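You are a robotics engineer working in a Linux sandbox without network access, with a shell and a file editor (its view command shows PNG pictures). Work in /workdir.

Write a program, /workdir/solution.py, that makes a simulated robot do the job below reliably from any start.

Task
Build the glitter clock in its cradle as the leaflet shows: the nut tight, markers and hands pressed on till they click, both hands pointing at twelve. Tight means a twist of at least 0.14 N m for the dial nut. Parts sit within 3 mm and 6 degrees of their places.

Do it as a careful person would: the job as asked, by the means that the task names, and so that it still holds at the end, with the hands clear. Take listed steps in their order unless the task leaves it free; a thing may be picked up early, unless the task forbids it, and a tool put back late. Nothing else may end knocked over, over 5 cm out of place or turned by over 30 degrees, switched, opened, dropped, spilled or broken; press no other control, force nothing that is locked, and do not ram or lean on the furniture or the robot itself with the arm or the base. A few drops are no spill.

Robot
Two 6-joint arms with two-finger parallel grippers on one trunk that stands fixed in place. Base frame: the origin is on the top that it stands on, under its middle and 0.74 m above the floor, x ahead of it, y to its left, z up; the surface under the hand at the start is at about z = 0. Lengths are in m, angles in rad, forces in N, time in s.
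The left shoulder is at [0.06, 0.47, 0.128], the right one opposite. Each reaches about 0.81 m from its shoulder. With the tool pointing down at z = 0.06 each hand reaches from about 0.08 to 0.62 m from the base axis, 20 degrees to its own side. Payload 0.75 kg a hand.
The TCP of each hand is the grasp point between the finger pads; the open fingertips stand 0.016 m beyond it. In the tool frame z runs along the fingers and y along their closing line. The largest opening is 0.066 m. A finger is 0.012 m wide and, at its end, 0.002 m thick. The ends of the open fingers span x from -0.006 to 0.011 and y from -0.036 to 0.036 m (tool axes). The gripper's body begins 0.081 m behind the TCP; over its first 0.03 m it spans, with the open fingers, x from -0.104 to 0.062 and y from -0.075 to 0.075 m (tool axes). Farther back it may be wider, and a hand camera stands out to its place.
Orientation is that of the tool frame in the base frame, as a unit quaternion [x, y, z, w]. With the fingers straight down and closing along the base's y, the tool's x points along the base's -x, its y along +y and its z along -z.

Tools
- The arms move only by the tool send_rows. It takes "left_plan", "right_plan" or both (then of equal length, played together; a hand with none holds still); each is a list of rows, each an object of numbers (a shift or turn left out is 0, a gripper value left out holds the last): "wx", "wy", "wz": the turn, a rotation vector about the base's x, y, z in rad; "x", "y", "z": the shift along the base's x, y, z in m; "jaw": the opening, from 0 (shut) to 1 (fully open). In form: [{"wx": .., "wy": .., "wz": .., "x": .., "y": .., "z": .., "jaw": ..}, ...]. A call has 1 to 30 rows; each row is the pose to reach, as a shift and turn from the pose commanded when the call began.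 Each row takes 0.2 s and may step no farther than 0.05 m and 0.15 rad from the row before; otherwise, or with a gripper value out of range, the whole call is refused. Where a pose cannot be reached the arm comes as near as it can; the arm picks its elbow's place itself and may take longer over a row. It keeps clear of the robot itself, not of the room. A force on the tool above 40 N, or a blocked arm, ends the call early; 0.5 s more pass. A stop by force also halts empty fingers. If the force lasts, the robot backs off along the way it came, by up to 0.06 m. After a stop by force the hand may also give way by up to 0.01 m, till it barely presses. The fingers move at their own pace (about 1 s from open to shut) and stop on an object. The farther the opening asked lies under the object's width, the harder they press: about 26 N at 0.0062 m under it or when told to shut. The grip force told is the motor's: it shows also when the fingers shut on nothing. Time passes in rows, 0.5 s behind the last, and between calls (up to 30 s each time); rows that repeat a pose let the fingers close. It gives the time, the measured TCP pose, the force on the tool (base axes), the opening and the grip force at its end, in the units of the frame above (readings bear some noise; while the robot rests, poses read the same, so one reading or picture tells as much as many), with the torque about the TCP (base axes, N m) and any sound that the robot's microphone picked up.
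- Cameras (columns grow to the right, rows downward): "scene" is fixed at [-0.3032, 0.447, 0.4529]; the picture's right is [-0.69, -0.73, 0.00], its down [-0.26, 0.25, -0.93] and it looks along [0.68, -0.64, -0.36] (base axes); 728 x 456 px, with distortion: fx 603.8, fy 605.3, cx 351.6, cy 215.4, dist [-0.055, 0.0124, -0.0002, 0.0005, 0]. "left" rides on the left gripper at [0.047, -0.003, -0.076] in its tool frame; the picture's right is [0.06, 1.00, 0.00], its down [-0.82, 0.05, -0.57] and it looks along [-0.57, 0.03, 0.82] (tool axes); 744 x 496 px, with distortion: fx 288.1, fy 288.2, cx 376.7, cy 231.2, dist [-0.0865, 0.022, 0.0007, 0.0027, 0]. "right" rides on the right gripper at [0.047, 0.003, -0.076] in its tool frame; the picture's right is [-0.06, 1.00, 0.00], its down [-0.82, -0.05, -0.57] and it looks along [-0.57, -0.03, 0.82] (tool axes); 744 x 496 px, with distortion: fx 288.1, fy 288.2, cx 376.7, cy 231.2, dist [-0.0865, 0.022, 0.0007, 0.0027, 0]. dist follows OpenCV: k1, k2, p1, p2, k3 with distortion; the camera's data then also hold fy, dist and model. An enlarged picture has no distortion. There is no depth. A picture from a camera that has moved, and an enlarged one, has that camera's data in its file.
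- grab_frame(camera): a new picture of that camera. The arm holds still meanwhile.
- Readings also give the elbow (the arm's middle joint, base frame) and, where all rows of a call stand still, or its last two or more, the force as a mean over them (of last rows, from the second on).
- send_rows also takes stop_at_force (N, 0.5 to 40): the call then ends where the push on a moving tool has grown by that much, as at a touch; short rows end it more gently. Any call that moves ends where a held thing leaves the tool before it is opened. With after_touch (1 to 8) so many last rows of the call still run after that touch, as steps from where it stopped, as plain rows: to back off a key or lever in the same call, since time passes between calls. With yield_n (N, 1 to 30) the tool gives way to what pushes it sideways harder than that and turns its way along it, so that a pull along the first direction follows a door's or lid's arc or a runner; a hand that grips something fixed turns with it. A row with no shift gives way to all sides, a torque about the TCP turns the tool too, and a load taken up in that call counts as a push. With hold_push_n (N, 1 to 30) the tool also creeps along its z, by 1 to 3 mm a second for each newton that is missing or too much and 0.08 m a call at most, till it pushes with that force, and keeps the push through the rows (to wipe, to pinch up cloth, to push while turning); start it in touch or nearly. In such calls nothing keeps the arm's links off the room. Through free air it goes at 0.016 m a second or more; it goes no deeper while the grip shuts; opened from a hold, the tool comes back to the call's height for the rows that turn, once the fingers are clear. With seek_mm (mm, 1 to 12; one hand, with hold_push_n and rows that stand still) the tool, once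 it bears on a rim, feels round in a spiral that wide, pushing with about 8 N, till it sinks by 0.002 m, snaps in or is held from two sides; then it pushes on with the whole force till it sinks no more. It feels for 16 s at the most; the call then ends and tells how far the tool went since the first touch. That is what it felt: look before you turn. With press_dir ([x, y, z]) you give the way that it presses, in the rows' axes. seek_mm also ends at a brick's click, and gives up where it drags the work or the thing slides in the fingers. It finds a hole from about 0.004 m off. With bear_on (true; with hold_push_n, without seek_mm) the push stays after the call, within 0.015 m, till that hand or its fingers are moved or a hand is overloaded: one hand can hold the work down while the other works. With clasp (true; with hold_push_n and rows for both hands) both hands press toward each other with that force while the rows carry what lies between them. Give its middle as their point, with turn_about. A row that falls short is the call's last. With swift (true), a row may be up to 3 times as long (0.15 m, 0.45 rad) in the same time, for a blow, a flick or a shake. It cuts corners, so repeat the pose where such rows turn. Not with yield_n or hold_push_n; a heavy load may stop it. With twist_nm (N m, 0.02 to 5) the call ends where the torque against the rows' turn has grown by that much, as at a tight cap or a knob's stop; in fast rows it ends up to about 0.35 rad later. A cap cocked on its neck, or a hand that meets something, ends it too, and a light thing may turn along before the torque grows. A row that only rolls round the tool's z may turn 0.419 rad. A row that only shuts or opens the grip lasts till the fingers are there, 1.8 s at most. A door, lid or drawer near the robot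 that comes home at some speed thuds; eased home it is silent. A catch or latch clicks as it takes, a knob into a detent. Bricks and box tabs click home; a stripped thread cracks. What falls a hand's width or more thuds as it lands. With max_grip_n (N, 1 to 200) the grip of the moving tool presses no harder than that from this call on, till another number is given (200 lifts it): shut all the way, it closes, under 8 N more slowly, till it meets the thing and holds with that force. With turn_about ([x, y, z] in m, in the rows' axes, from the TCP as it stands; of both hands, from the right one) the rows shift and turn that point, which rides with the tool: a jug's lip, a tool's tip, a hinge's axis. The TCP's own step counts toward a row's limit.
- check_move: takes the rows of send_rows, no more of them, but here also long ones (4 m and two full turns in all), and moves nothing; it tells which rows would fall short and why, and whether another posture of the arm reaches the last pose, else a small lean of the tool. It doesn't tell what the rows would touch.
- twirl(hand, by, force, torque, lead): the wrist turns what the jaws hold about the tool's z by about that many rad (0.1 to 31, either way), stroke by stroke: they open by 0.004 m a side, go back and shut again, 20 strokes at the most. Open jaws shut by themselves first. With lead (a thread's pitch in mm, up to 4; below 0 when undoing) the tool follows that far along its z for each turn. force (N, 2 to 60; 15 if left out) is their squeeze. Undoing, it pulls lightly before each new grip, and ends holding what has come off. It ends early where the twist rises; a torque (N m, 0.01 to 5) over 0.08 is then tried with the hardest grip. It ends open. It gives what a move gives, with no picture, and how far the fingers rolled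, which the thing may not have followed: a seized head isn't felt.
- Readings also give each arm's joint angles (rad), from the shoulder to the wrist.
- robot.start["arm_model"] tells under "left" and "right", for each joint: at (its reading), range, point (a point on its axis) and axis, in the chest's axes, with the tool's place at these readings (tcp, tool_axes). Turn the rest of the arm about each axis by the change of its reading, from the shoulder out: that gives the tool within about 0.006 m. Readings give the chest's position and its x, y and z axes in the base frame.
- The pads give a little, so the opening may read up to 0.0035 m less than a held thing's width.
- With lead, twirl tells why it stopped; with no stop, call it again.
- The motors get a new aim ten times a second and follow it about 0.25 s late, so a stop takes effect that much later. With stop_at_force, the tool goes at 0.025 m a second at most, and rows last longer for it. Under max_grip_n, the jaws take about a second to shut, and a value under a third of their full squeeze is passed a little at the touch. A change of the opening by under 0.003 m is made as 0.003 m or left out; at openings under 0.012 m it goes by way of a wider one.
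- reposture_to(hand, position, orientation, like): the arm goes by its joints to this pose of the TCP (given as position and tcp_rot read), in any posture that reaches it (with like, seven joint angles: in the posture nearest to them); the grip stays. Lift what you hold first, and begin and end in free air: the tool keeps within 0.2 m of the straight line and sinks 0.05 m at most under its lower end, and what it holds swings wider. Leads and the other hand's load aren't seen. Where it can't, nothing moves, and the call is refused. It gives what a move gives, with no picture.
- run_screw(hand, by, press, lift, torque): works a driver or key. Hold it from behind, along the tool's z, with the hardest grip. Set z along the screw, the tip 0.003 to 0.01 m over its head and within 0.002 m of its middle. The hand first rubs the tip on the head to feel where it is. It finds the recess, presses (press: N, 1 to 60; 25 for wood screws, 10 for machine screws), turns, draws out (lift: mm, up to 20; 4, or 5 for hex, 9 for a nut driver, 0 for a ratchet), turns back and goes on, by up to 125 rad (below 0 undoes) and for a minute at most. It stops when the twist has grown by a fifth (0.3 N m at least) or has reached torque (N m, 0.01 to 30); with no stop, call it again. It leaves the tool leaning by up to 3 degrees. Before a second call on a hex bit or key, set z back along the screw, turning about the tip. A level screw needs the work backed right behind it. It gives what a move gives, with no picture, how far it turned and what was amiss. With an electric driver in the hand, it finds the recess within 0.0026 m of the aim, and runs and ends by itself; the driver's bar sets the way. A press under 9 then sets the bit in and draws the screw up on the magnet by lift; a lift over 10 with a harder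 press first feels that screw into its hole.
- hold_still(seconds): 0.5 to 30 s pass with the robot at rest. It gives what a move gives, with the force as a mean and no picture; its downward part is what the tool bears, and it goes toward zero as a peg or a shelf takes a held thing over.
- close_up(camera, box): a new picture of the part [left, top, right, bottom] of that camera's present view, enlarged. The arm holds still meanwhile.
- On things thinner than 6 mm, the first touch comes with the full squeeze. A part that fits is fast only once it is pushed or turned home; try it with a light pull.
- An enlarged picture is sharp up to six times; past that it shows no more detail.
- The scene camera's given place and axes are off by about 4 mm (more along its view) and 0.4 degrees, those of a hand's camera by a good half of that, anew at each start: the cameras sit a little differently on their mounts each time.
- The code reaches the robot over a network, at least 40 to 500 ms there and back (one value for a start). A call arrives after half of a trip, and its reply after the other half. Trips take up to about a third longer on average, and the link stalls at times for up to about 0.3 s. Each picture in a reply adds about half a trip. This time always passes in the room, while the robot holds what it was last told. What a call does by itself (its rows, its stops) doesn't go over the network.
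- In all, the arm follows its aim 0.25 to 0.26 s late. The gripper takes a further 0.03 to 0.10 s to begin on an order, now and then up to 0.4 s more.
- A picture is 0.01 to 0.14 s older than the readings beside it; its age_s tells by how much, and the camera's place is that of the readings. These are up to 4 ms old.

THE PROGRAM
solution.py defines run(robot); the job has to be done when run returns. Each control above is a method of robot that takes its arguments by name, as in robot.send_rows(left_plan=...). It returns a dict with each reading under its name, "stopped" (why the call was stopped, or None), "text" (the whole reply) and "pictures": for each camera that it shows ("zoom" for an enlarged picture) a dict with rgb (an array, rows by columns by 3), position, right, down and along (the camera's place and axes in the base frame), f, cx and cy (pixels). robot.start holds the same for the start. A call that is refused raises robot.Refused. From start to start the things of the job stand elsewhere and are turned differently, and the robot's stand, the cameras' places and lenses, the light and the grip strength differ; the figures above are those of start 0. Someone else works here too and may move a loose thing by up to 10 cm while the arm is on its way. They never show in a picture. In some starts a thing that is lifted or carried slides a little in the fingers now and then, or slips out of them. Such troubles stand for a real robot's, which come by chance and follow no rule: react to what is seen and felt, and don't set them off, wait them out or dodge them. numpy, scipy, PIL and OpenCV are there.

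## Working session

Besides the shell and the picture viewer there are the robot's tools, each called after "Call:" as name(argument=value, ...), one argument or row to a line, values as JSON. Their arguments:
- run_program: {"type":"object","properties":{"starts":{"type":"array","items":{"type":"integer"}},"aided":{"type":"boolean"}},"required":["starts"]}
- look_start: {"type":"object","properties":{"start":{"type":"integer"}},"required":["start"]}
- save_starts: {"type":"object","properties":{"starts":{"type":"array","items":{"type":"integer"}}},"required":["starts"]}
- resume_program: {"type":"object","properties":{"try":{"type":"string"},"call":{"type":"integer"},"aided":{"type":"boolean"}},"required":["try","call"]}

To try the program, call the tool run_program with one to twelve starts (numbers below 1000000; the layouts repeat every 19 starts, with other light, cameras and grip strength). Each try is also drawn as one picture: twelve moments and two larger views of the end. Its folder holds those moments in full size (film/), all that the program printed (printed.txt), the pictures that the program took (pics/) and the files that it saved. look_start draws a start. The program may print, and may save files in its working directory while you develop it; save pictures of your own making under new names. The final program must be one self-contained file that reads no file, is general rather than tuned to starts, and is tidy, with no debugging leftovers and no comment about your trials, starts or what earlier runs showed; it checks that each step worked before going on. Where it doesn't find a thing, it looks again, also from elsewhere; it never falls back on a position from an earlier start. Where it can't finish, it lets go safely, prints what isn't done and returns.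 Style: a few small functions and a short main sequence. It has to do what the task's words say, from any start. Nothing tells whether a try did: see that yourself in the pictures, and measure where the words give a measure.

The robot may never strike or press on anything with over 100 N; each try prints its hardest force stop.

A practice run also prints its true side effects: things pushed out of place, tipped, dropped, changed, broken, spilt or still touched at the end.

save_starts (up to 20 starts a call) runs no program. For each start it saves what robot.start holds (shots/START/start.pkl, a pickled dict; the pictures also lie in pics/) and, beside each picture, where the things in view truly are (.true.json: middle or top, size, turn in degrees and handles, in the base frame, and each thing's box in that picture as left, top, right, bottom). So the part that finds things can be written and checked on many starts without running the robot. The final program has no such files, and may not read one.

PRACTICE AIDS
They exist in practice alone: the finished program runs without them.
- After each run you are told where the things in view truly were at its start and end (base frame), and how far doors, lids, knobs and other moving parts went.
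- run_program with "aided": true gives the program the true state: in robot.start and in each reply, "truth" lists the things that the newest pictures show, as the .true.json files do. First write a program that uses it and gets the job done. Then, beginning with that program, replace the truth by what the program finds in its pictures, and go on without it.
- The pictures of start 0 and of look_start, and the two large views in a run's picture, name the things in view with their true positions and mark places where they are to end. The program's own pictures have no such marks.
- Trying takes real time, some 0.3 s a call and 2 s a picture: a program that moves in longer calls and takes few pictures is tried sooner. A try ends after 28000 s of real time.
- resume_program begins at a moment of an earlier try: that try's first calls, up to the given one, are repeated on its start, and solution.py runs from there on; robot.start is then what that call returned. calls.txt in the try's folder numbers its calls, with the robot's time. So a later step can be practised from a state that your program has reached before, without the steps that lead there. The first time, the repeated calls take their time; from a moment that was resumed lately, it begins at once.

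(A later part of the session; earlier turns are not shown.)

Call:
run_program(
  starts=[48,55,58,40,41,42,43,44,45,46,47,49],
  aided=true,
)

```text
start 48: the program ran to its end; ended at 2254 s after 1238 calls; force stops 0; side effects: none; picture: runs/066_start48/film.png
truly, at the start (base frame, m): clock cradle middle [0.334, -0.226, 0.021], turned -78.0 degrees; clock movement middle [0.13, -0.27, 0.024], turned 152.0 degrees; glitter clock dial middle [0.293, -0.423, 0.05], turned -95.0 degrees; dial nut middle [0.37, -0.06, 0.005], turned 30.0 degrees; small hour marker middle [0.163, 0.079, 0.012], turned -90.0 degrees; small hour marker middle [0.208, 0.034, 0.012], turned -90.0 degrees; large hour marker middle [0.208, 0.079, 0.012], turned -90.0 degrees; small hour marker middle [0.331, 0.081, 0.007], turned 170.0 degrees; small hour marker middle [0.163, -0.011, 0.012], turned -90.0 degrees; large hour marker middle [0.208, -0.056, 0.012], turned -90.0 degrees; small hour marker middle [0.209, -0.171, 0.007], turned -72.0 degrees; small hour marker middle [0.208, -0.011, 0.012], turned -90.0 degrees; large hour marker middle [0.309, -0.048, 0.008], turned -48.0 degrees; small hour marker middle [0.253, 0.079, 0.012], turned -90.0 degrees; small hour marker middle [0.219, -0.118, 0.007], turned 111.0 degrees; large hour marker middle [0.103, 0.041, 0.008], turned 109.0 degrees
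truly, at the end (base frame, m): clock cradle middle [0.33, -0.23, 0.021], turned -80.0 degrees; clock movement middle [0.335, -0.229, 0.053], turned -79.0 degrees; glitter clock dial middle [0.33, -0.23, 0.047], turned -79.0 degrees; dial nut middle [0.33, -0.23, 0.056], turned 2.0 degrees; small hour marker middle [0.287, -0.18, 0.055], turned -90.0 degrees; small hour marker middle [0.267, -0.209, 0.055], turned 131.0 degrees; large hour marker middle [0.317, -0.165, 0.055], turned 140.0 degrees; small hour marker middle [0.38, -0.187, 0.055], turned -85.0 degrees; small hour marker middle [0.28, -0.274, 0.055], turned -103.0 degrees; large hour marker middle [0.395, -0.218, 0.055], turned -85.0 degrees; small hour marker middle [0.392, -0.252, 0.055], turned 175.0 degrees; small hour marker middle [0.308, -0.293, 0.055], turned 141.0 degrees; large hour marker middle [0.265, -0.243, 0.055], turned -24.0 degrees; small hour marker middle [0.352, -0.168, 0.055], turned 151.0 degrees; small hour marker middle [0.373, -0.28, 0.055], turned 129.0 degrees; large hour marker middle [0.342, -0.296, 0.055], turned 174.0 degrees
Trouble with the movement: the movement cannot be made out
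Trouble with the marker at 2: the dial is no longer where it was
Trouble with the marker at 2: the dial is no longer where it was
Trouble with the marker at 8: the right arm has no free way
Trouble with the hour hand: the hour hand is not seen to point at twelve
Trouble with the hour hand: the hour hand is not seen to point at twelve
Trouble with the hour hand: the hour hand is not seen to point at twelve
Trouble with the hour hand: the hour hand is not seen to point at twelve
Trouble with the hour hand: the hour hand is not seen to point at twelve
Trouble with the hour hand: the hour hand is not seen to point at twelve

start 55: the program ran to its end; ended at 1996 s after 1031 calls; force stops 0; side effects: none; picture: runs/066_start55/film.png
truly, at the start (base frame, m): clock cradle middle [0.363, -0.255, 0.021], turned 81.0 degrees; clock movement middle [0.197, -0.252, 0.024], turned 146.0 degrees; glitter clock dial middle [0.386, -0.477, 0.05], turned -117.0 degrees; dial nut middle [0.475, -0.161, 0.005], turned -117.0 degrees; small hour marker middle [0.173, -0.012, 0.007], turned -72.0 degrees; small hour marker middle [0.308, 0.034, 0.012], turned -90.0 degrees; large hour marker middle [0.308, 0.079, 0.012], turned -90.0 degrees; small hour marker middle [0.353, 0.034, 0.012], turned -90.0 degrees; small hour marker middle [0.186, -0.068, 0.007], turned 7.0 degrees; large hour marker middle [0.229, -0.151, 0.008], turned -138.0 degrees; small hour marker middle [0.15, -0.091, 0.007], turned -77.0 degrees; small hour marker middle [0.308, -0.011, 0.012], turned -90.0 degrees; large hour marker middle [0.465, -0.113, 0.008], turned -33.0 degrees; small hour marker middle [0.485, 0.053, 0.007], turned -37.0 degrees; small hour marker middle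 [0.364, -0.148, 0.007], turned -111.0 degrees; large hour marker middle [0.263, 0.034, 0.012], turned -90.0 degrees
truly, at the end (base frame, m): clock cradle middle [0.363, -0.256, 0.021], turned 80.0 degrees; clock movement middle [0.358, -0.255, 0.053], turned 80.0 degrees; glitter clock dial middle [0.363, -0.256, 0.047], turned 80.0 degrees; dial nut middle [0.363, -0.256, 0.056], turned 102.0 degrees; small hour marker middle [0.405, -0.206, 0.055], turned -108.0 degrees; small hour marker middle [0.413, -0.299, 0.055], turned -141.0 degrees; large hour marker middle [0.351, -0.321, 0.055], turned -98.0 degrees; small hour marker middle [0.385, -0.318, 0.055], turned 24.0 degrees; small hour marker middle [0.34, -0.194, 0.055], turned 111.0 degrees; large hour marker middle [0.298, -0.244, 0.055], turned -169.0 degrees; small hour marker middle [0.312, -0.213, 0.055], turned -63.0 degrees; small hour marker middle [0.425, -0.234, 0.055], turned -115.0 degrees; large hour marker middle [0.374, -0.191, 0.055], turned -75.0 degrees; small hour marker middle [0.3, -0.278, 0.055], turned 173.0 degrees; small hour marker middle [0.32, -0.306, 0.055], turned 123.0 degrees; large hour marker middle [0.427, -0.268, 0.055], turned -119.0 degrees

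start 58: the program ran to its end; ended at 2355 s after 1260 calls; force stops 0; side effects: none; picture: runs/066_start58/film.png
truly, at the start (base frame, m): clock cradle middle [0.411, -0.211, 0.021], turned -12.0 degrees; clock movement middle [0.146, -0.276, 0.024], turned 57.0 degrees; glitter clock dial middle [0.349, -0.424, 0.05], turned -95.0 degrees; dial nut middle [0.481, -0.083, 0.005], turned 160.0 degrees; small hour marker middle [0.172, 0.055, 0.007], turned -145.0 degrees; small hour marker middle [0.308, 0.034, 0.012], turned -90.0 degrees; large hour marker middle [0.308, 0.079, 0.012], turned -90.0 degrees; small hour marker middle [0.353, 0.034, 0.012], turned -90.0 degrees; small hour marker middle [0.124, -0.111, 0.007], turned 24.0 degrees; large hour marker middle [0.273, -0.123, 0.008], turned -121.0 degrees; small hour marker middle [0.237, -0.162, 0.007], turned -11.0 degrees; small hour marker middle [0.299, -0.043, 0.013], turned 29.0 degrees; large hour marker middle [0.353, -0.011, 0.012], turned -90.0 degrees; small hour marker middle [0.4, 0.065, 0.007], turned 91.0 degrees; small hour marker middle [0.406, -0.09, 0.007], turned 102.0 degrees; large hour marker middle [0.263, 0.034, 0.012], turned -90.0 degrees
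truly, at the end (base frame, m): clock cradle middle [0.403, -0.223, 0.021], turned -14.0 degrees; clock movement middle [0.405, -0.218, 0.053], turned -14.0 degrees; glitter clock dial middle [0.403, -0.224, 0.047], turned -14.0 degrees; dial nut middle [0.403, -0.223, 0.056], turned -27.0 degrees; small hour marker middle [0.358, -0.271, 0.055], turned 172.0 degrees; small hour marker middle [0.451, -0.269, 0.055], turned -53.0 degrees; large hour marker middle [0.339, -0.208, 0.055], turned -89.0 degrees; small hour marker middle [0.34, -0.242, 0.055], turned -53.0 degrees; small hour marker middle [0.449, -0.176, 0.055], turned 131.0 degrees; large hour marker middle [0.419, -0.16, 0.055], turned 119.0 degrees; small hour marker middle [0.467, -0.205, 0.055], turned -180.0 degrees; small hour marker middle [0.422, -0.287, 0.055], turned 142.0 degrees; large hour marker middle [0.467, -0.239, 0.055], turned -76.0 degrees; small hour marker middle [0.385, -0.16, 0.055], turned 161.0 degrees; small hour marker middle [0.356, -0.178, 0.055], turned 99.0 degrees; large hour marker middle [0.388, -0.288, 0.055], turned -122.0 degrees
Trouble with the marker at 11: the small marker is no longer where it was
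Trouble with the marker at 11: the small marker has not clicked

start 40: the program ran to its end; ended at 2484 s after 1232 calls; force stops 0; side effects: none; picture: runs/066_start40/film.png
truly, at the start (base frame, m): clock cradle middle [0.303, -0.224, 0.021], turned 167.0 degrees; clock movement middle [0.104, -0.326, 0.024], turned 115.0 degrees; glitter clock dial middle [0.256, -0.463, 0.05], turned -79.0 degrees; dial nut middle [0.39, -0.089, 0.005], turned -15.0 degrees; small hour marker middle [0.061, -0.077, 0.007], turned -115.0 degrees; small hour marker middle [0.258, -0.017, 0.012], turned -90.0 degrees; large hour marker middle [0.258, 0.028, 0.012], turned -90.0 degrees; small hour marker middle [0.303, -0.017, 0.012], turned -90.0 degrees; small hour marker middle [0.117, -0.125, 0.007], turned -106.0 degrees; large hour marker middle [0.258, -0.107, 0.012], turned -90.0 degrees; small hour marker middle [0.138, -0.215, 0.007], turned 48.0 degrees; small hour marker middle [0.258, -0.062, 0.012], turned -90.0 degrees; large hour marker middle [0.384, -0.049, 0.008], turned 153.0 degrees; small hour marker middle [0.345, 0.011, 0.007], turned -67.0 degrees; small hour marker middle [0.303, -0.107, 0.012], turned -90.0 degrees; large hour marker middle [0.213, -0.017, 0.012], turned -90.0 degrees
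truly, at the end (base frame, m): clock cradle middle [0.301, -0.224, 0.021], turned 165.0 degrees; clock movement middle [0.301, -0.229, 0.053], turned 165.0 degrees; glitter clock dial middle [0.302, -0.224, 0.047], turned 165.0 degrees; dial nut middle [0.302, -0.224, 0.056], turned -123.0 degrees; small hour marker middle [0.349, -0.177, 0.055], turned 90.0 degrees; small hour marker middle [0.366, -0.207, 0.055], turned -76.0 degrees; large hour marker middle [0.366, -0.241, 0.055], turned -156.0 degrees; small hour marker middle [0.348, -0.27, 0.055], turned 26.0 degrees; small hour marker middle [0.238, -0.241, 0.055], turned 133.0 degrees; large hour marker middle [0.285, -0.287, 0.055], turned -72.0 degrees; small hour marker middle [0.255, -0.27, 0.055], turned -129.0 degrees; small hour marker middle [0.255, -0.177, 0.055], turned 172.0 degrees; large hour marker middle [0.319, -0.16, 0.055], turned 40.0 degrees; small hour marker middle [0.319, -0.287, 0.055], turned 150.0 degrees; small hour marker middle [0.285, -0.16, 0.055], turned -123.0 degrees; large hour marker middle [0.238, -0.207, 0.055], turned 171.0 degrees
Trouble with the marker at 1: the lying small marker is no longer where it was
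Trouble with the marker at 7: the small marker is no longer where it was
Trouble with the marker at 7: the fingers did not get hold of the small marker
Trouble with the minute hand: the minute hand has slipped out of the fingers
Trouble with the minute hand: the overturned minute hand cannot be gripped
Trouble with the minute hand: the overturned minute hand cannot be gripped
Trouble with the minute hand: the overturned minute hand cannot be gripped
Trouble with the minute hand: the overturned minute hand cannot be gripped
Trouble with the minute hand: the overturned minute hand cannot be gripped

start 41: the program ran to its end; ended at 2021 s after 1100 calls; force stops 0; side effects: none; picture: runs/066_start41/film.png
truly, at the start (base frame, m): clock cradle middle [0.318, -0.244, 0.021], turned -90.0 degrees; clock movement middle [0.063, -0.315, 0.024], turned -67.0 degrees; glitter clock dial middle [0.263, -0.446, 0.05], turned -98.0 degrees; dial nut middle [0.447, -0.2, 0.005], turned -179.0 degrees; small hour marker middle [0.181, 0.022, 0.007], turned 83.0 degrees; small hour marker middle [0.257, -0.01, 0.012], turned -91.0 degrees; large hour marker middle [0.258, 0.035, 0.012], turned -91.0 degrees; small hour marker middle [0.341, -0.019, 0.007], turned 115.0 degrees; small hour marker middle [0.212, -0.054, 0.012], turned -91.0 degrees; large hour marker middle [0.168, -0.192, 0.008], turned 9.0 degrees; small hour marker middle [0.153, -0.231, 0.007], turned 65.0 degrees; small hour marker middle [0.257, -0.055, 0.012], turned -91.0 degrees; large hour marker middle [0.302, -0.055, 0.012], turned -91.0 degrees; small hour marker middle [0.303, 0.035, 0.012], turned -91.0 degrees; small hour marker middle [0.343, -0.148, 0.007],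 turned -113.0 degrees; large hour marker middle [0.212, -0.009, 0.012], turned -91.0 degrees
truly, at the end (base frame, m): clock cradle middle [0.315, -0.242, 0.021], turned -92.0 degrees; clock movement middle [0.319, -0.243, 0.053], turned -92.0 degrees; glitter clock dial middle [0.314, -0.242, 0.047], turned -92.0 degrees; dial nut middle [0.314, -0.242, 0.056], turned -25.0 degrees; small hour marker middle [0.372, -0.211, 0.055], turned -82.0 degrees; small hour marker middle [0.256, -0.273, 0.055], turned -91.0 degrees; large hour marker middle [0.316, -0.176, 0.055], turned -111.0 degrees; small hour marker middle [0.283, -0.184, 0.055], turned 79.0 degrees; small hour marker middle [0.345, -0.301, 0.055], turned -15.0 degrees; large hour marker middle [0.38, -0.245, 0.055], turned -47.0 degrees; small hour marker middle [0.37, -0.277, 0.055], turned 95.0 degrees; small hour marker middle [0.279, -0.298, 0.055], turned -99.0 degrees; large hour marker middle [0.248, -0.24, 0.055], turned -92.0 degrees; small hour marker middle [0.258, -0.207, 0.055], turned 128.0 degrees; small hour marker middle [0.349, -0.186, 0.055], turned 0.0 degrees; large hour marker middle [0.311, -0.308, 0.055], turned -63.0 degrees
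Trouble with the marker at 1: the small marker has slipped out of the fingers

start 42: the program ran to its end; ended at 2194 s after 1027 calls; force stops 0; side effects: none; picture: runs/066_start42/film.png
truly, at the start (base frame, m): clock cradle middle [0.379, -0.234, 0.021], turned -104.0 degrees; clock movement middle [0.198, -0.255, 0.024], turned -63.0 degrees; glitter clock dial middle [0.42, -0.422, 0.05], turned -85.0 degrees; dial nut middle [0.456, -0.083, 0.005], turned -92.0 degrees; small hour marker middle [0.088, 0.029, 0.007], turned 68.0 degrees; small hour marker middle [0.308, 0.034, 0.012], turned -90.0 degrees; large hour marker middle [0.308, 0.079, 0.012], turned -90.0 degrees; small hour marker middle [0.476, -0.042, 0.007], turned -105.0 degrees; small hour marker middle [0.263, -0.011, 0.012], turned -90.0 degrees; large hour marker middle [0.308, -0.056, 0.012], turned -90.0 degrees; small hour marker middle [0.164, -0.171, 0.007], turned -105.0 degrees; small hour marker middle [0.308, -0.011, 0.012], turned -90.0 degrees; large hour marker middle [0.416, -0.109, 0.008], turned -4.0 degrees; small hour marker middle [0.353, 0.079, 0.012], turned -90.0 degrees; small hour marker middle [0.38, -0.122, 0.007], turned -173.0 degrees; large hour marker middle [0.12, -0.035, 0.008], turned -131.0 degrees
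truly, at the end (base frame, m): clock cradle middle [0.378, -0.234, 0.021], turned -105.0 degrees; clock movement middle [0.383, -0.235, 0.053], turned -105.0 degrees; glitter clock dial middle [0.378, -0.234, 0.047], turned -105.0 degrees; dial nut middle [0.378, -0.234, 0.056], turned -52.0 degrees; small hour marker middle [0.361, -0.17, 0.055], turned 42.0 degrees; small hour marker middle [0.314, -0.25, 0.055], turned 148.0 degrees; large hour marker middle [0.396, -0.17, 0.055], turned -139.0 degrees; small hour marker middle [0.425, -0.187, 0.055], turned 100.0 degrees; small hour marker middle [0.395, -0.298, 0.055], turned -126.0 degrees; large hour marker middle [0.36, -0.297, 0.055], turned -166.0 degrees; small hour marker middle [0.424, -0.281, 0.055], turned 73.0 degrees; small hour marker middle [0.331, -0.28, 0.055], turned -90.0 degrees; large hour marker middle [0.314, -0.216, 0.055], turned -42.0 degrees; small hour marker middle [0.442, -0.217, 0.055], turned 138.0 degrees; small hour marker middle [0.332, -0.187, 0.055], turned 74.0 degrees; large hour marker middle [0.442, -0.251, 0.055], turned -51.0 degrees

start 43: the program ran to its end; ended at 2162 s after 1093 calls; force stops 0; side effects: none; picture: runs/066_start43/film.png
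truly, at the start (base frame, m): clock cradle middle [0.368, -0.194, 0.021], turned -90.0 degrees; clock movement middle [0.225, -0.426, 0.024], turned -25.0 degrees; glitter clock dial middle [0.4, -0.463, 0.05], turned -69.0 degrees; dial nut middle [0.497, -0.039, 0.005], turned -17.0 degrees; small hour marker middle [0.256, 0.082, 0.012], turned -88.0 degrees; small hour marker middle [0.303, 0.039, 0.012], turned -88.0 degrees; large hour marker middle [0.301, 0.084, 0.012], turned -88.0 degrees; small hour marker middle [0.348, 0.04, 0.012], turned -88.0 degrees; small hour marker middle [0.26, -0.008, 0.012], turned -88.0 degrees; large hour marker middle [0.306, -0.051, 0.012], turned -88.0 degrees; small hour marker middle [0.252, -0.105, 0.007], turned -43.0 degrees; small hour marker middle [0.305, -0.006, 0.012], turned -88.0 degrees; large hour marker middle [0.457, -0.081, 0.008], turned -56.0 degrees; small hour marker middle [0.346, 0.085, 0.012], turned -88.0 degrees; small hour marker middle [0.351, -0.049, 0.012], turned -88.0 degrees; large hour marker middle [0.258, 0.037, 0.012], turned -88.0 degrees
truly, at the end (base frame, m): clock cradle middle [0.365, -0.198, 0.021], turned -91.0 degrees; clock movement middle [0.369, -0.198, 0.053], turned -91.0 degrees; glitter clock dial middle [0.364, -0.198, 0.047], turned -91.0 degrees; dial nut middle [0.364, -0.198, 0.056], turned 11.0 degrees; small hour marker middle [0.398, -0.141, 0.055], turned 171.0 degrees; small hour marker middle [0.308, -0.164, 0.055], turned -141.0 degrees; large hour marker middle [0.298, -0.197, 0.055], turned -96.0 degrees; small hour marker middle [0.332, -0.14, 0.055], turned 135.0 degrees; small hour marker middle [0.396, -0.255, 0.055], turned 168.0 degrees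; large hour marker middle [0.43, -0.199, 0.055], turned -11.0 degrees; small hour marker middle [0.421, -0.232, 0.055], turned 150.0 degrees; small hour marker middle [0.33, -0.254, 0.055], turned 151.0 degrees; large hour marker middle [0.365, -0.132, 0.055], turned -132.0 degrees; small hour marker middle [0.422, -0.166, 0.055], turned -136.0 degrees; small hour marker middle [0.307, -0.23, 0.055], turned 108.0 degrees; large hour marker middle [0.363, -0.264, 0.055], turned -137.0 degrees
Trouble with the marker at 6: the large marker is no longer where it was
Trouble with the minute hand: the fingers did not get hold of the minute hand

start 44: the program ran to its end; ended at 1925 s after 1060 calls; force stops 0; side effects: none; picture: runs/066_start44/film.png
truly, at the start (base frame, m): clock cradle middle [0.268, -0.194, 0.021], turned -90.0 degrees; clock movement middle [0.171, -0.347, 0.024], turned -84.0 degrees; glitter clock dial middle [0.332, -0.414, 0.05], turned -89.0 degrees; dial nut middle [0.376, -0.106, 0.005], turned 87.0 degrees; small hour marker middle [0.168, 0.054, 0.012], turned -85.0 degrees; small hour marker middle [0.217, 0.013, 0.012], turned -85.0 degrees; large hour marker middle [0.213, 0.058, 0.012], turned -85.0 degrees; small hour marker middle [0.262, 0.017, 0.012], turned -85.0 degrees; small hour marker middle [0.176, -0.036, 0.012], turned -85.0 degrees; large hour marker middle [0.225, -0.076, 0.012], turned -85.0 degrees; small hour marker middle [0.132, -0.153, 0.007], turned 132.0 degrees; small hour marker middle [0.221, -0.032, 0.012], turned -85.0 degrees; large hour marker middle [0.266, -0.027, 0.012], turned -85.0 degrees; small hour marker middle [0.258, 0.062, 0.012], turned -85.0 degrees; small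 hour marker middle [0.145, -0.203, 0.007], turned 43.0 degrees; large hour marker middle [0.172, 0.009, 0.012], turned -85.0 degrees
truly, at the end (base frame, m): clock cradle middle [0.268, -0.195, 0.021], turned -90.0 degrees; clock movement middle [0.273, -0.195, 0.053], turned -90.0 degrees; glitter clock dial middle [0.268, -0.195, 0.047], turned -90.0 degrees; dial nut middle [0.268, -0.195, 0.056], turned -9.0 degrees; small hour marker middle [0.325, -0.162, 0.055], turned -109.0 degrees; small hour marker middle [0.211, -0.161, 0.055], turned -70.0 degrees; large hour marker middle [0.268, -0.129, 0.055], turned -176.0 degrees; small hour marker middle [0.235, -0.137, 0.055], turned 154.0 degrees; small hour marker middle [0.234, -0.252, 0.055], turned -84.0 degrees; large hour marker middle [0.334, -0.195, 0.055], turned -16.0 degrees; small hour marker middle [0.325, -0.228, 0.055], turned 26.0 degrees; small hour marker middle [0.21, -0.227, 0.055], turned -143.0 degrees; large hour marker middle [0.267, -0.261, 0.055], turned -164.0 degrees; small hour marker middle [0.301, -0.138, 0.055], turned -53.0 degrees; small hour marker middle [0.3, -0.252, 0.055], turned -59.0 degrees; large hour marker middle [0.202, -0.194, 0.055], turned -133.0 degrees
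Trouble with the marker at 2: the fingers did not get hold of the lying small marker
Trouble with the hour hand: the hour hand is not seen to point at twelve
Trouble with the hour hand: the hour hand is not seen to point at twelve
Trouble with the hour hand: the hour hand is not seen to point at twelve
Trouble with the hour hand: the hour hand is not seen to point at twelve
Trouble with the hour hand: the hour hand is not seen to point at twelve
Trouble with the hour hand: the hour hand is not seen to point at twelve

start 45: the program ran to its end; ended at 1781 s after 937 calls; force stops 0; side effects: none; picture: runs/066_start45/film.png
truly, at the start (base frame, m): clock cradle middle [0.368, -0.194, 0.021], turned -90.0 degrees; clock movement middle [0.196, -0.216, 0.024], turned 93.0 degrees; glitter clock dial middle [0.323, -0.382, 0.05], turned -93.0 degrees; dial nut middle [0.481, -0.098, 0.005], turned 26.0 degrees; small hour marker middle [0.189, -0.051, 0.007], turned 157.0 degrees; small hour marker middle [0.308, 0.034, 0.012], turned -90.0 degrees; large hour marker middle [0.308, 0.079, 0.012], turned -90.0 degrees; small hour marker middle [0.353, 0.034, 0.012], turned -90.0 degrees; small hour marker middle [0.263, -0.011, 0.012], turned -90.0 degrees; large hour marker middle [0.261, -0.159, 0.008], turned 175.0 degrees; small hour marker middle [0.206, -0.141, 0.007], turned 97.0 degrees; small hour marker middle [0.308, -0.011, 0.012], turned -90.0 degrees; large hour marker middle [0.264, -0.106, 0.008], turned -171.0 degrees; small hour marker middle [0.443, 0.093, 0.007], turned -154.0 degrees; small hour marker middle [0.413, -0.044, 0.007], turned 131.0 degrees; large hour marker middle [0.144, -0.057, 0.008], turned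 -40.0 degrees
truly, at the end (base frame, m): clock cradle middle [0.367, -0.195, 0.021], turned -91.0 degrees; clock movement middle [0.371, -0.195, 0.053], turned -91.0 degrees; glitter clock dial middle [0.366, -0.195, 0.047], turned -92.0 degrees; dial nut middle [0.366, -0.195, 0.056], turned -69.0 degrees; small hour marker middle [0.397, -0.253, 0.055], turned -8.0 degrees; small hour marker middle [0.31, -0.16, 0.055], turned -154.0 degrees; large hour marker middle [0.368, -0.129, 0.055], turned 148.0 degrees; small hour marker middle [0.335, -0.136, 0.055], turned 97.0 degrees; small hour marker middle [0.308, -0.226, 0.055], turned 145.0 degrees; large hour marker middle [0.432, -0.197, 0.055], turned -70.0 degrees; small hour marker middle [0.422, -0.229, 0.055], turned -71.0 degrees; small hour marker middle [0.331, -0.251, 0.055], turned 145.0 degrees; large hour marker middle [0.364, -0.261, 0.055], turned 128.0 degrees; small hour marker middle [0.424, -0.163, 0.055], turned 73.0 degrees; small hour marker middle [0.401, -0.138, 0.055], turned -16.0 degrees; large hour marker middle [0.3, -0.193, 0.055], turned -33.0 degrees

start 46: the program ran to its end; ended at 2420 s after 1103 calls; force stops 0; side effects: none; picture: runs/066_start46/film.png
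truly, at the start (base frame, m): clock cradle middle [0.401, -0.193, 0.021], turned -159.0 degrees; clock movement middle [0.25, -0.206, 0.024], turned -105.0 degrees; glitter clock dial middle [0.351, -0.457, 0.05], turned -106.0 degrees; dial nut middle [0.422, -0.066, 0.005], turned 115.0 degrees; small hour marker middle [0.17, -0.03, 0.007], turned 93.0 degrees; small hour marker middle [0.308, 0.034, 0.012], turned -90.0 degrees; large hour marker middle [0.308, 0.079, 0.012], turned -90.0 degrees; small hour marker middle [0.353, 0.034, 0.012], turned -90.0 degrees; small hour marker middle [0.263, -0.011, 0.012], turned -90.0 degrees; large hour marker middle [0.24, -0.098, 0.008], turned -94.0 degrees; small hour marker middle [0.244, -0.267, 0.007], turned -19.0 degrees; small hour marker middle [0.308, -0.011, 0.012], turned -90.0 degrees; large hour marker middle [0.44, -0.011, 0.008], turned 125.0 degrees; small hour marker middle [0.517, 0.076, 0.007], turned 153.0 degrees; small hour marker middle [0.38, -0.063, 0.007], turned 43.0 degrees; large hour marker middle [0.15, 0.056, 0.008], turned 51.0 degrees
truly, at the end (base frame, m): clock cradle middle [0.4, -0.193, 0.021], turned -160.0 degrees; clock movement middle [0.401, -0.198, 0.053], turned -160.0 degrees; glitter clock dial middle [0.399, -0.193, 0.047], turned -160.0 degrees; dial nut middle [0.399, -0.193, 0.056], turned 69.0 degrees; small hour marker middle [0.334, -0.182, 0.055], turned -137.0 degrees; small hour marker middle [0.41, -0.128, 0.055], turned 124.0 degrees; large hour marker middle [0.461, -0.171, 0.055], turned -16.0 degrees; small hour marker middle [0.442, -0.143, 0.055], turned 96.0 degrees; small hour marker middle [0.357, -0.244, 0.055], turned 110.0 degrees; large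 hour marker middle [0.422, -0.255, 0.055], turned -94.0 degrees; small hour marker middle [0.388, -0.258, 0.055], turned -165.0 degrees; small hour marker middle [0.348, -0.151, 0.055], turned -172.0 degrees; large hour marker middle [0.376, -0.131, 0.055], turned 101.0 degrees; small hour marker middle [0.464, -0.205, 0.055], turned 32.0 degrees; small hour marker middle [0.45, -0.236, 0.055], turned 124.0 degrees; large hour marker middle [0.337, -0.216, 0.055], turned -114.0 degrees
Trouble with the marker at 6: the large marker is no longer where it was

start 47: the program ran to its end; ended at 1822 s after 932 calls; force stops 0; side effects: none; picture: runs/066_start47/film.png
truly, at the start (base frame, m): clock cradle middle [0.406, -0.217, 0.021], turned 64.0 degrees; clock movement middle [0.24, -0.389, 0.024], turned 173.0 degrees; glitter clock dial middle [0.388, -0.481, 0.05], turned -83.0 degrees; dial nut middle [0.455, -0.046, 0.005], turned 125.0 degrees; small hour marker middle [0.263, 0.078, 0.012], turned -90.0 degrees; small hour marker middle [0.308, 0.033, 0.012], turned -90.0 degrees; large hour marker middle [0.308, 0.078, 0.012], turned -90.0 degrees; small hour marker middle [0.353, 0.033, 0.012], turned -90.0 degrees; small hour marker middle [0.263, -0.012, 0.012], turned -90.0 degrees; large hour marker middle [0.308, -0.057, 0.012], turned -90.0 degrees; small hour marker middle [0.284, -0.188, 0.007], turned 105.0 degrees; small hour marker middle [0.308, -0.012, 0.012], turned -90.0 degrees; large hour marker middle [0.353, -0.012, 0.012], turned -90.0 degrees; small hour marker middle [0.41, 0.08, 0.007], turned 122.0 degrees; small hour marker middle [0.353, -0.057, 0.012], turned -90.0 degrees; large hour marker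 middle [0.263, 0.033, 0.012], turned -90.0 degrees
truly, at the end (base frame, m): clock cradle middle [0.404, -0.221, 0.021], turned 64.0 degrees; clock movement middle [0.399, -0.219, 0.053], turned 64.0 degrees; glitter clock dial middle [0.403, -0.221, 0.047], turned 63.0 degrees; dial nut middle [0.403, -0.221, 0.056], turned 23.0 degrees; small hour marker middle [0.337, -0.225, 0.055], turned -117.0 degrees; small hour marker middle [0.44, -0.276, 0.055], turned -159.0 degrees; large hour marker middle [0.374, -0.28, 0.055], turned -150.0 degrees; small hour marker middle [0.407, -0.287, 0.055], turned 8.0 degrees; small hour marker middle [0.399, -0.155, 0.055], turned 156.0 degrees; large hour marker middle [0.344, -0.191, 0.055], turned -174.0 degrees; small hour marker middle [0.367, -0.166, 0.055], turned 92.0 degrees; small hour marker middle [0.458, -0.184, 0.055], turned -64.0 degrees; large hour marker middle [0.462, -0.25, 0.055], turned -20.0 degrees; small hour marker middle [0.348, -0.257, 0.055], turned -127.0 degrees; small hour marker middle [0.469, -0.217, 0.055], turned -101.0 degrees; large hour marker middle [0.433, -0.162, 0.055], turned 117.0 degrees

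start 49: the program ran to its end; ended at 1833 s after 985 calls; force stops 0; side effects: none; picture: runs/066_start49/film.png
truly, at the start (base frame, m): clock cradle middle [0.368, -0.194, 0.021], turned -90.0 degrees; clock movement middle [0.207, -0.298, 0.024], turned 171.0 degrees; glitter clock dial middle [0.389, -0.427, 0.05], turned -95.0 degrees; dial nut middle [0.419, -0.083, 0.005], turned -99.0 degrees; small hour marker middle [0.131, 0.056, 0.007], turned -178.0 degrees; small hour marker middle [0.308, 0.033, 0.012], turned -90.0 degrees; large hour marker middle [0.308, 0.078, 0.012], turned -90.0 degrees; small hour marker middle [0.353, 0.033, 0.012], turned -90.0 degrees; small hour marker middle [0.151, -0.015, 0.007], turned 36.0 degrees; large hour marker middle [0.308, -0.057, 0.012], turned -90.0 degrees; small hour marker middle [0.293, -0.036, 0.015], turned 40.0 degrees; large hour marker middle [0.399, 0.011, 0.008], turned -82.0 degrees; small hour marker middle [0.353, 0.078, 0.012], turned -90.0 degrees; small hour marker middle [0.353, -0.057, 0.012], turned -90.0 degrees; large hour marker middle [0.101, -0.042, 0.008], turned 153.0 degrees; hour hand middle [0.447, -0.012, 0.004], turned -156.0 degrees
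truly, at the end (base frame, m): clock cradle middle [0.366, -0.195, 0.021], turned -91.0 degrees; clock movement middle [0.371, -0.195, 0.053], turned -92.0 degrees; glitter clock dial middle [0.366, -0.195, 0.047], turned -92.0 degrees; dial nut middle [0.366, -0.195, 0.056], turned -100.0 degrees; small hour marker middle [0.334, -0.137, 0.055], turned 37.0 degrees; small hour marker middle [0.308, -0.227, 0.055], turned -140.0 degrees; large hour marker middle [0.367, -0.129, 0.055], turned 166.0 degrees; small hour marker middle [0.4, -0.139, 0.055], turned -71.0 degrees; small hour marker middle [0.331, -0.251, 0.055], turned -9.0 degrees; large hour marker middle [0.364, -0.261, 0.055], turned 172.0 degrees; small hour marker middle [0.422, -0.23, 0.055], turned 100.0 degrees; small hour marker middle [0.397, -0.253, 0.055], turned 89.0 degrees; large hour marker middle [0.3, -0.193, 0.055], turned 156.0 degrees; small hour marker middle [0.424, -0.164, 0.055], turned -14.0 degrees; small hour marker middle [0.309, -0.161, 0.055], turned 154.0 degrees; large hour marker middle [0.432, -0.197, 0.055], turned -58.0 degrees
Trouble with the marker at 8: the fingers did not get hold of the lying small marker
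Trouble with the marker at 8: the fingers did not get hold of the lying small marker
```

```bash
cd /workdir; for s in 48 44; do echo "=== $s"; sed -n '/STEP the hour hand 0/,/STEP the hour hand 2/p' runs/066_start$s/log.txt | cut -c1-200; done; grep -H pointing runs/066*/log.txt | awk '{printf "%s %s; ", substr($1,15,2), $NF}'
```

```text
=== 48
STEP the hour hand 0 t 1803.6 call 1004
  pic 321 call 1007 t 1809.9
  pic 322 call 1008 t 1809.9
  pic 323 call 1010 t 1814.2
  pic 324 call 1011 t 1814.2
   recognise [('small marker', 0.14), ('hour hand', 0.84), ('lying small marker', 0.2), ('lying small marker', 0.2)]
  examined hour hand [407.9 -100.0   5.3] -5 0.84
  plan hour hand right inf inf
  plan hour hand right 11.3 7.0
  plan hour hand right 14.2 12.7
  plan hour hand left 15.1 7.5
  plan hour hand left 22.1 16.7
  pic 325 call 1013 t 1822.4
   hover [ -0.4   0.1   0.1   1.6   0.3   3.3] 0.72
   down [  0.0   0.2  -0.1   4.2   3.1   1.7]
   gripped 0.0147 [  0.4   0.5   0.1   7.2   2.4   0.1]
  pic 326 call 1022 t 1838.8
   hold [ -0.4   0.2   0.1   1.3  10.9   0.1] 1.01 0.0147
  pic 327 call 1024 t 1843.8
   hold [  0.1  -0.1  -0.0   0.0  -3.4  12.2] 1.03 0.0147
   lower [ -0.6  -0.3   1.2   2.2  -0.3  -1.0] [  0.4   1.7  -1.4]
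  pic 328 call 1031 t 1856.8
  pic 329 call 1032 t 1856.8
  pic 330 call 1034 t 1861.9
  pic 331 call 1035 t 1861.9
   recognise [('small marker', 0.1), ('hour hand', 0.7), ('lying small marker', 0.1), ('lying small marker', 0.1), ('overturned hour hand', 0.53), ('edgewise (-1) hour hand', 0.23), ('edgewise (1) hou
  examined hour hand [379.6 -98.6   4.8] -81 0.7
  plan hour hand right 3.7 3.0
  pic 332 call 1037 t 1866.5
   hover [ -0.4   0.7   0.1   0.5  -3.2  -3.2] 0.6
   down [  0.2   0.5   1.0   1.1  -2.4   3.6]
   gripped 0.0147 [  0.6   0.2   1.0   0.5  -6.9   3.4]
  pic 333 call 1042 t 1875.8
   hold [ -0.1   0.1  -0.3   0.5  -0.2 -11.7] 0.83 0.0147
  pic 334 call 1045 t 1880.9
   hold [ -0.0   0.2  -0.3   0.2   6.7   6.9] 1.01 0.0147
  pic 335 call 1046 t 1880.9
   sight [  0.5   0.2   0.5   1.1   5.0  -2.1] 0.8 263
  pic 336 call 1049 t 1885.6
   hold [  0.2   0.1  -0.3   0.9  -1.5   1.8] 1.01 0.0147
  pic 337 call 1050 t 1885.6
   sight [  0.0  -0.0  -0.1   0.7   0.7  -0.2] 0.77 239
   lower [  0.7   0.7   1.2   4.9  -6.4  -0.3] [ -1.6  -2.0   0.2]
  [1054 send_rows] None ['heard: snap']
   pressed 0 6.8 True
  pic 338 call 1058 t 1901.8
  pic 339 call 1060 t 1906.2
  inspected hour hand [  0.2  -0.0  -0.2  10.7   3.5 127.3] 0.68
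  pointing 7.3
TROUBLE the hour hand the hour hand is not seen to point at twelve
  pic 340 call 1063 t 1914.4
  pic 341 call 1065 t 1916.5
  pic 342 call 1067 t 1919.5
  pic 343 call 1069 t 1921.8
  pic 344 call 1071 t 1924.1
  pic 345 call 1073 t 1927.2
  pic 346 call 1075 t 1929.4
  pic 347 call 1077 t 1931.7
STEP the hour hand 1 t 1931.7 call 1077
  pic 348 call 1079 t 1937.9
  pic 349 call 1080 t 1937.9
  pic 350 call 1082 t 1944.6
  pic 351 call 1083 t 1944.6
  measured dial [322.9 -225.9  41.9] -78.6 0.82
  pic 352 call 1085 t 1954.3
  pic 353 call 1087 t 1958.6
  inspected hour hand [  0.0   0.4   0.5  -4.1   4.0 122.7] 0.67
  pointing 7.0
TROUBLE the hour hand the hour hand is not seen to point at twelve
  pic 354 call 1090 t 1967.1
  pic 355 call 1092 t 1969.2
  pic 356 call 1094 t 1972.2
  pic 357 call 1096 t 1974.5
  pic 358 call 1098 t 1976.8
  pic 359 call 1100 t 1979.8
  pic 360 call 1102 t 1981.9
  pic 361 call 1104 t 1984.0
  pic 362 call 1107 t 1994.2
  pic 363 call 1109 t 1996.3
  pic 364 call 1111 t 1998.8
  pic 365 call 1113 t 2002.5
  view [ 11.1  -6.4   1.7   5.2 -19.3   2.2] 0.95
   adjust [  0.0]
  pic 366 call 1115 t 2005.9
  view [ -1.0   1.6   0.1   0.7   8.7  -1.7] 0.97
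   adjust [  0.2   0.1]
  pic 367 call 1117 t 2008.4
  view [  0.2  -0.3   0.7   0.3   1.0   0.2] 0.97
   adjust [  0.2   0.3   0.4]
  pic 368 call 1119 t 2012.2
  view [ -0.1   0.5   0.8   5.6   1.7  -0.1] 0.96
   adjust [  0.6   0.3   0.3   0.5]
  pic 369 call 1121 t 2015.7
  view [ -0.2   0.4   0.4  -0.1  -2.8   0.0] 0.99
   adjust [  0.6   0.4   0.4   0.4   0.1]
  pic 370 call 1123 t 2020.1
  view [ -0.2   1.6   0.3 -13.2  -1.1   0.9] 0.89
   adjust [  0.7   0.7   1.3   0.8   0.6   2.9]
  pic 371 call 1125 t 2025.2
  view [ -0.1   0.1   0.3   4.9   2.0  -1.8] 0.97
   adjust [  0.7   0.4   0.4   0.4   0.3   0.4]
  pic 372 call 1127 t 2028.8
  view [ -0.2   0.1   0.5   0.6   0.4   0.7] 1.0
   adjust [  0.8   0.6   0.4   0.4   0.2   0.4   0.5]
  pic 373 call 1129 t 2032.2
  view [  0.1   0.2   0.2   0.4   1.3   0.4] 0.98
   adjust [  0.8   0.6   0.4   0.4   0.3   0.4   0.5   0.4]
  pic 374 call 1131 t 2035.6
  view [  0.5  -0.1   0.2  -0.2   3.0  -0.4] 0.96
   adjust [  0.9   0.6   0.5   0.4   0.3   0.4   0.5   0.5   0.6]
  offset [ -7.3   7.3]
  pic 375 call 1133 t 2040.8
  pic 376 call 1135 t 2043.0
  pic 377 call 1137 t 2045.5
STEP the hour hand 2 t 2050.7 call 1138
=== 44
STEP the hour hand 0 t 1535.5 call 853
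  pic 253 call 855 t 1540.3
  pic 254 call 856 t 1540.3
  pic 255 call 858 t 1544.7
  pic 256 call 859 t 1544.7
   recognise [('small marker', 0.1), ('hour hand', 0.82), ('lying small marker', 0.14), ('lying small marker', 0.13)]
  examined hour hand [374.3  -7.0   4.9] 66 0.82
  plan hour hand right 2.8 2.0
  pic 257 call 861 t 1548.7
   hover [ -1.3   0.0   0.1   2.5   2.5   6.3] 0.76
   down [ -0.5  -0.3  -0.9   3.4  -1.5  -1.0]
   gripped 0.0149 [ -0.4  -0.1   1.4   3.3  -1.5  -1.1]
  pic 258 call 866 t 1558.3
   hold [  0.2  -0.2  -0.4   2.4 -30.1   9.4] 0.85 0.0149
  pic 259 call 871 t 1569.8
   hold [ -0.6   0.6   0.0  10.2  -3.7 -369.4] 0.32 0.0143
  pic 260 call 872 t 1569.8
   sight [  0.9   0.2   0.4   2.7   3.3   0.8] 0.78 258
  pic 261 call 874 t 1573.5
   hold [  0.8   0.1   0.2   0.1   5.8  -8.0] 0.38 0.0143
  pic 262 call 875 t 1573.5
   sight [ -0.2   0.1  -0.1   0.1   1.4   0.1] 0.79 249
   lower [  0.1   0.2  -1.5   1.1  -1.7   0.7] [  2.3   1.3   4.3]
  [880 send_rows] None ['heard: snap']
   pressed 0 9.5 True
  pic 263 call 884 t 1590.9
  pic 264 call 886 t 1595.2
  inspected hour hand [ -0.6   0.1   0.0  -2.3  -2.0 -717.1] 0.74
  pointing -41.1
TROUBLE the hour hand the hour hand is not seen to point at twelve
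  pic 265 call 889 t 1603.6
  pic 266 call 891 t 1605.8
  pic 267 call 893 t 1608.7
  pic 268 call 895 t 1611.0
  pic 269 call 897 t 1613.3
  pic 270 call 899 t 1616.2
  pic 271 call 901 t 1618.3
  pic 272 call 903 t 1620.5
STEP the hour hand 1 t 1620.5 call 903
  pic 273 call 905 t 1627.6
  pic 274 call 906 t 1627.6
  pic 275 call 908 t 1634.0
  pic 276 call 909 t 1634.0
  measured dial [269.0 -195.6  41.6] -90.7 0.77
  pic 277 call 911 t 1643.4
  pic 278 call 913 t 1647.8
  inspected hour hand [ -0.3  -0.1   0.6   8.6  16.6 -703.7] 0.58
  pointing -40.3
TROUBLE the hour hand the hour hand is not seen to point at twelve
  pic 279 call 916 t 1656.0
  pic 280 call 918 t 1658.1
  pic 281 call 920 t 1661.0
  pic 282 call 922 t 1663.3
  pic 283 call 924 t 1665.7
  pic 284 call 926 t 1668.7
  pic 285 call 928 t 1670.8
  pic 286 call 930 t 1672.9
  pic 287 call 933 t 1681.8
  pic 288 call 935 t 1684.0
  pic 289 call 937 t 1686.7
  pic 290 call 939 t 1689.4
  view [  0.2   4.5  -1.0   3.7  17.6  40.6] 0.98
   adjust [  0.0]
  pic 291 call 941 t 1691.9
  view [ -0.5  -0.7   0.2   0.3  -4.0  -2.1] 0.97
   adjust [  0.3   0.1]
  pic 292 call 943 t 1695.7
  view [ -2.8  -2.1  -0.8  -2.6  -4.6  -1.4] 0.9
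   adjust [  0.2   0.2   0.1]
  pic 293 call 945 t 1699.1
  view [ -1.1   1.0   0.4   1.1   0.9  -0.2] 0.98
   adjust [  0.1   0.2   0.3   0.2]
  pic 294 call 947 t 1703.4
  view [ -0.1   1.5   0.3 -11.4  -1.8   1.1] 0.88
   adjust [  0.6   0.8   0.8   0.4   1.9]
  pic 295 call 949 t 1707.6
  view [ -0.9  -1.1  -0.1   1.6   4.1  -3.8] 0.99
   adjust [  0.5   0.7   0.7   0.8   2.4   1.0]
  pic 296 call 951 t 1710.3
  view [ -0.6   0.1   0.2   3.7   0.1  -2.5] 0.98
   adjust [  0.5   0.7   0.7   0.8   2.6   1.0   0.7]
  pic 297 call 953 t 1713.6
  view [ -0.1  -0.0   0.0  -3.4   4.5   0.0] 0.96
   adjust [  0.2   0.4   0.4   0.3   0.3   0.3   0.4]
  offset [ -1.2  -1.7]
  pic 298 call 955 t 1718.4
  pic 299 call 957 t 1720.5
  pic 300 call 959 t 1723.0
STEP the hour hand 2 t 1727.2 call 960
40 -1.7; 41 -0.8; 41 -0.8; 42 -0.0; 42 -0.8; 43 0.6; 43 0.7; 44 -41.1; 44 -40.3; 44 -40.4; 44 -40.3; 44 -40.0; 44 -40.3; 45 -0.2; 45 -0.7; 46 -0.7; 46 0.0; 47 0.2; 47 0.1; 48 7.3; 48 7.0; 48 6.9; 48 7.1; 48 6.9; 48 6.6; 49 -0.2; 49 0.1; 55 -0.1; 55 0.8; 58 -0.5; 58 -0.0; 
```

```bash
cd /workdir; grep -l "pop" runs/*/log.txt | tail -8; grep -h -B3 -A3 "pop" runs/0[56]*/log.txt | cut -c1-150 | head -40; cd dev; python3 o.py 066_start44 3 420 258 259 261; cp /tmp/m1.png /tmp/m2.png; python3 o.py 066_start48 3 420 336 337 339; python3 -c "
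import cv2,numpy as np
cv2.imwrite('/tmp/m1.png',np.vstack([cv2.imread('/tmp/m2.png'),cv2.imread('/tmp/m1.png')]))"; sed -n 1040,1058p ../runs/066_start48/calls.txt | cut -c1-200
```

```text
runs/051_start23/log.txt
runs/054_start24/log.txt
  pic 196 call 633 t 1133.4
  pic 197 call 635 t 1135.5
  pic 198 call 637 t 1137.6
  [639 send_rows] None ['heard: pop']
  pic 199 call 641 t 1149.7
   hold [  0.6  -0.1   0.3  -0.1   0.7  -1.4] 0.99 0.0113
  [642 send_rows] stopped in row 3 (right hand): the force on the tool passed its limit at 47 N (the readings are from after the stop); the commanded 
--
   hover [ -0.5  -0.3  -0.0   0.3   3.5  -0.3] 0.66
   down [ -1.0  -0.5   1.3  -0.7  -0.2  -1.8]
   gripped 0.0148 [ -1.0   0.1   1.6   3.4   1.4  -1.9]
  [1170 send_rows] None ['heard: pop']
  [1171 send_rows] None ['heard: snap']
  pic 355 call 1174 t 2513.3
  pic 356 call 1176 t 2518.4
1040 1873.0 s send_rows
1041 1875.8 s send_rows
1042 1875.8 s close_up
1043 1879.2 s send_rows
1044 1880.9 s send_rows
1045 1881.0 s close_up
1046 1881.2 s close_up
1047 1883.6 s send_rows
1048 1885.6 s send_rows
1049 1885.7 s close_up
1050 1885.9 s close_up
1051 1888.1 s send_rows
1052 1890.3 s send_rows
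1053 1891.1 s send_rows
1054 1894.3 s send_rows
1055 1896.4 s send_rows
1056 1899.0 s send_rows
1057 1901.8 s send_rows
1058 1901.9 s close_up
```

View /tmp/m1.png

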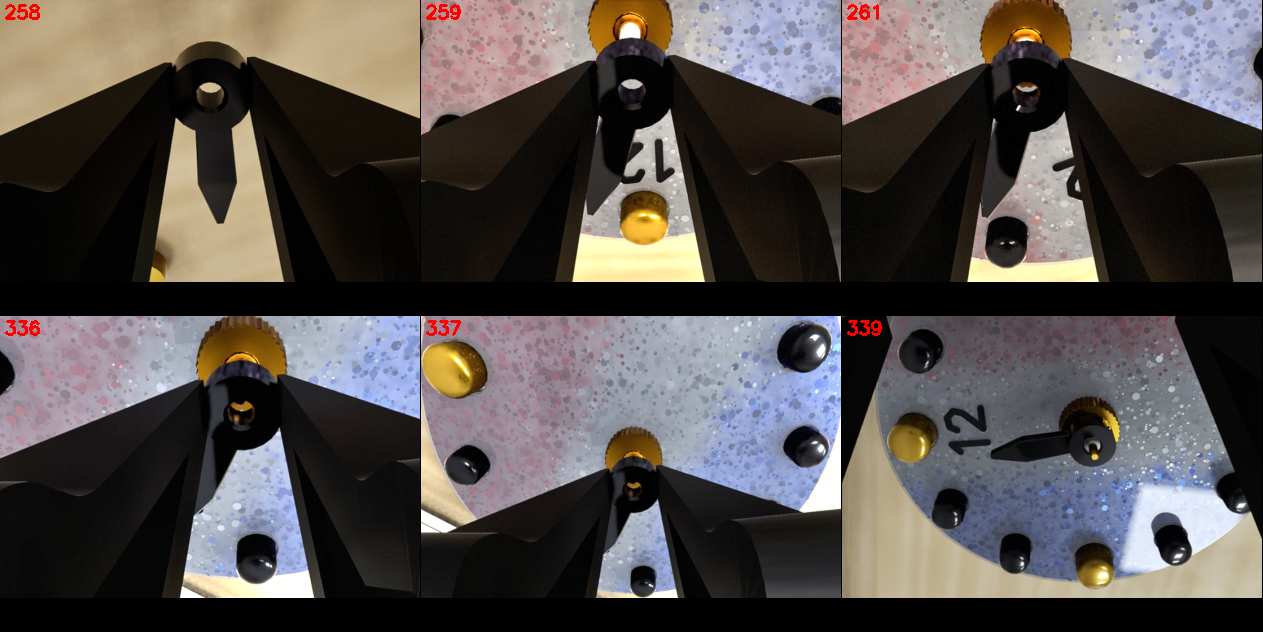

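```bash
cd /workdir; grep -B22 -A10 "pop" runs/054_start24/log.txt | grep -v "^  pic" | cut -c1-150; grep -B14 "pop" runs/051_start23/log.txt | grep -v "^  pic" | cut -c1-150
```

```text
  inspected minute hand [ -0.1  -0.1  -0.3 -10.3 -14.7 -20.4] 0.18
  pointing -1.2 [ -0.1  -0.1  -0.3 -10.3 -14.7 -20.4]
TROUBLE the minute hand's direction the minute hand does not point at twelve
STEP the minute hand's direction 3 t 2465.4 call 1155
  inspected minute hand [ -0.2  -0.1  -0.1  15.4   1.3 -207.3] 0.65
  pointing -11.9 [ -0.2  -0.1  -0.1  15.4   1.3 -207.3]
  plan minute hand right 0.5 0.3
   hover [ -0.5  -0.3  -0.0   0.3   3.5  -0.3] 0.66
   down [ -1.0  -0.5   1.3  -0.7  -0.2  -1.8]
   gripped 0.0148 [ -1.0   0.1   1.6   3.4   1.4  -1.9]
  [1170 send_rows] None ['heard: pop']
  [1171 send_rows] None ['heard: snap']
  inspected minute hand [  0.0   0.0  -0.5   6.4  -2.0   4.1] 0.56
  pointing 0.0 [ -0.4  -0.6  -0.7   8.2  -1.2   0.7]
  cpu 13.5
CHECKPOINT s20 call 1177 t 2520.4
STEP clear 0 t 2520.4 call 1177
FINISHED 2524.2 1178
   hold [  0.3  -0.2   0.2   1.1   7.9   1.1] 0.98 0.0113
  [619 send_rows] stopped in row 3 (right hand): the force on the tool passed its limit at 40 N (the readings are from after the stop); the commanded 
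TROUBLE the marker at 1 the hand met something
  [639 send_rows] None ['heard: pop']
```

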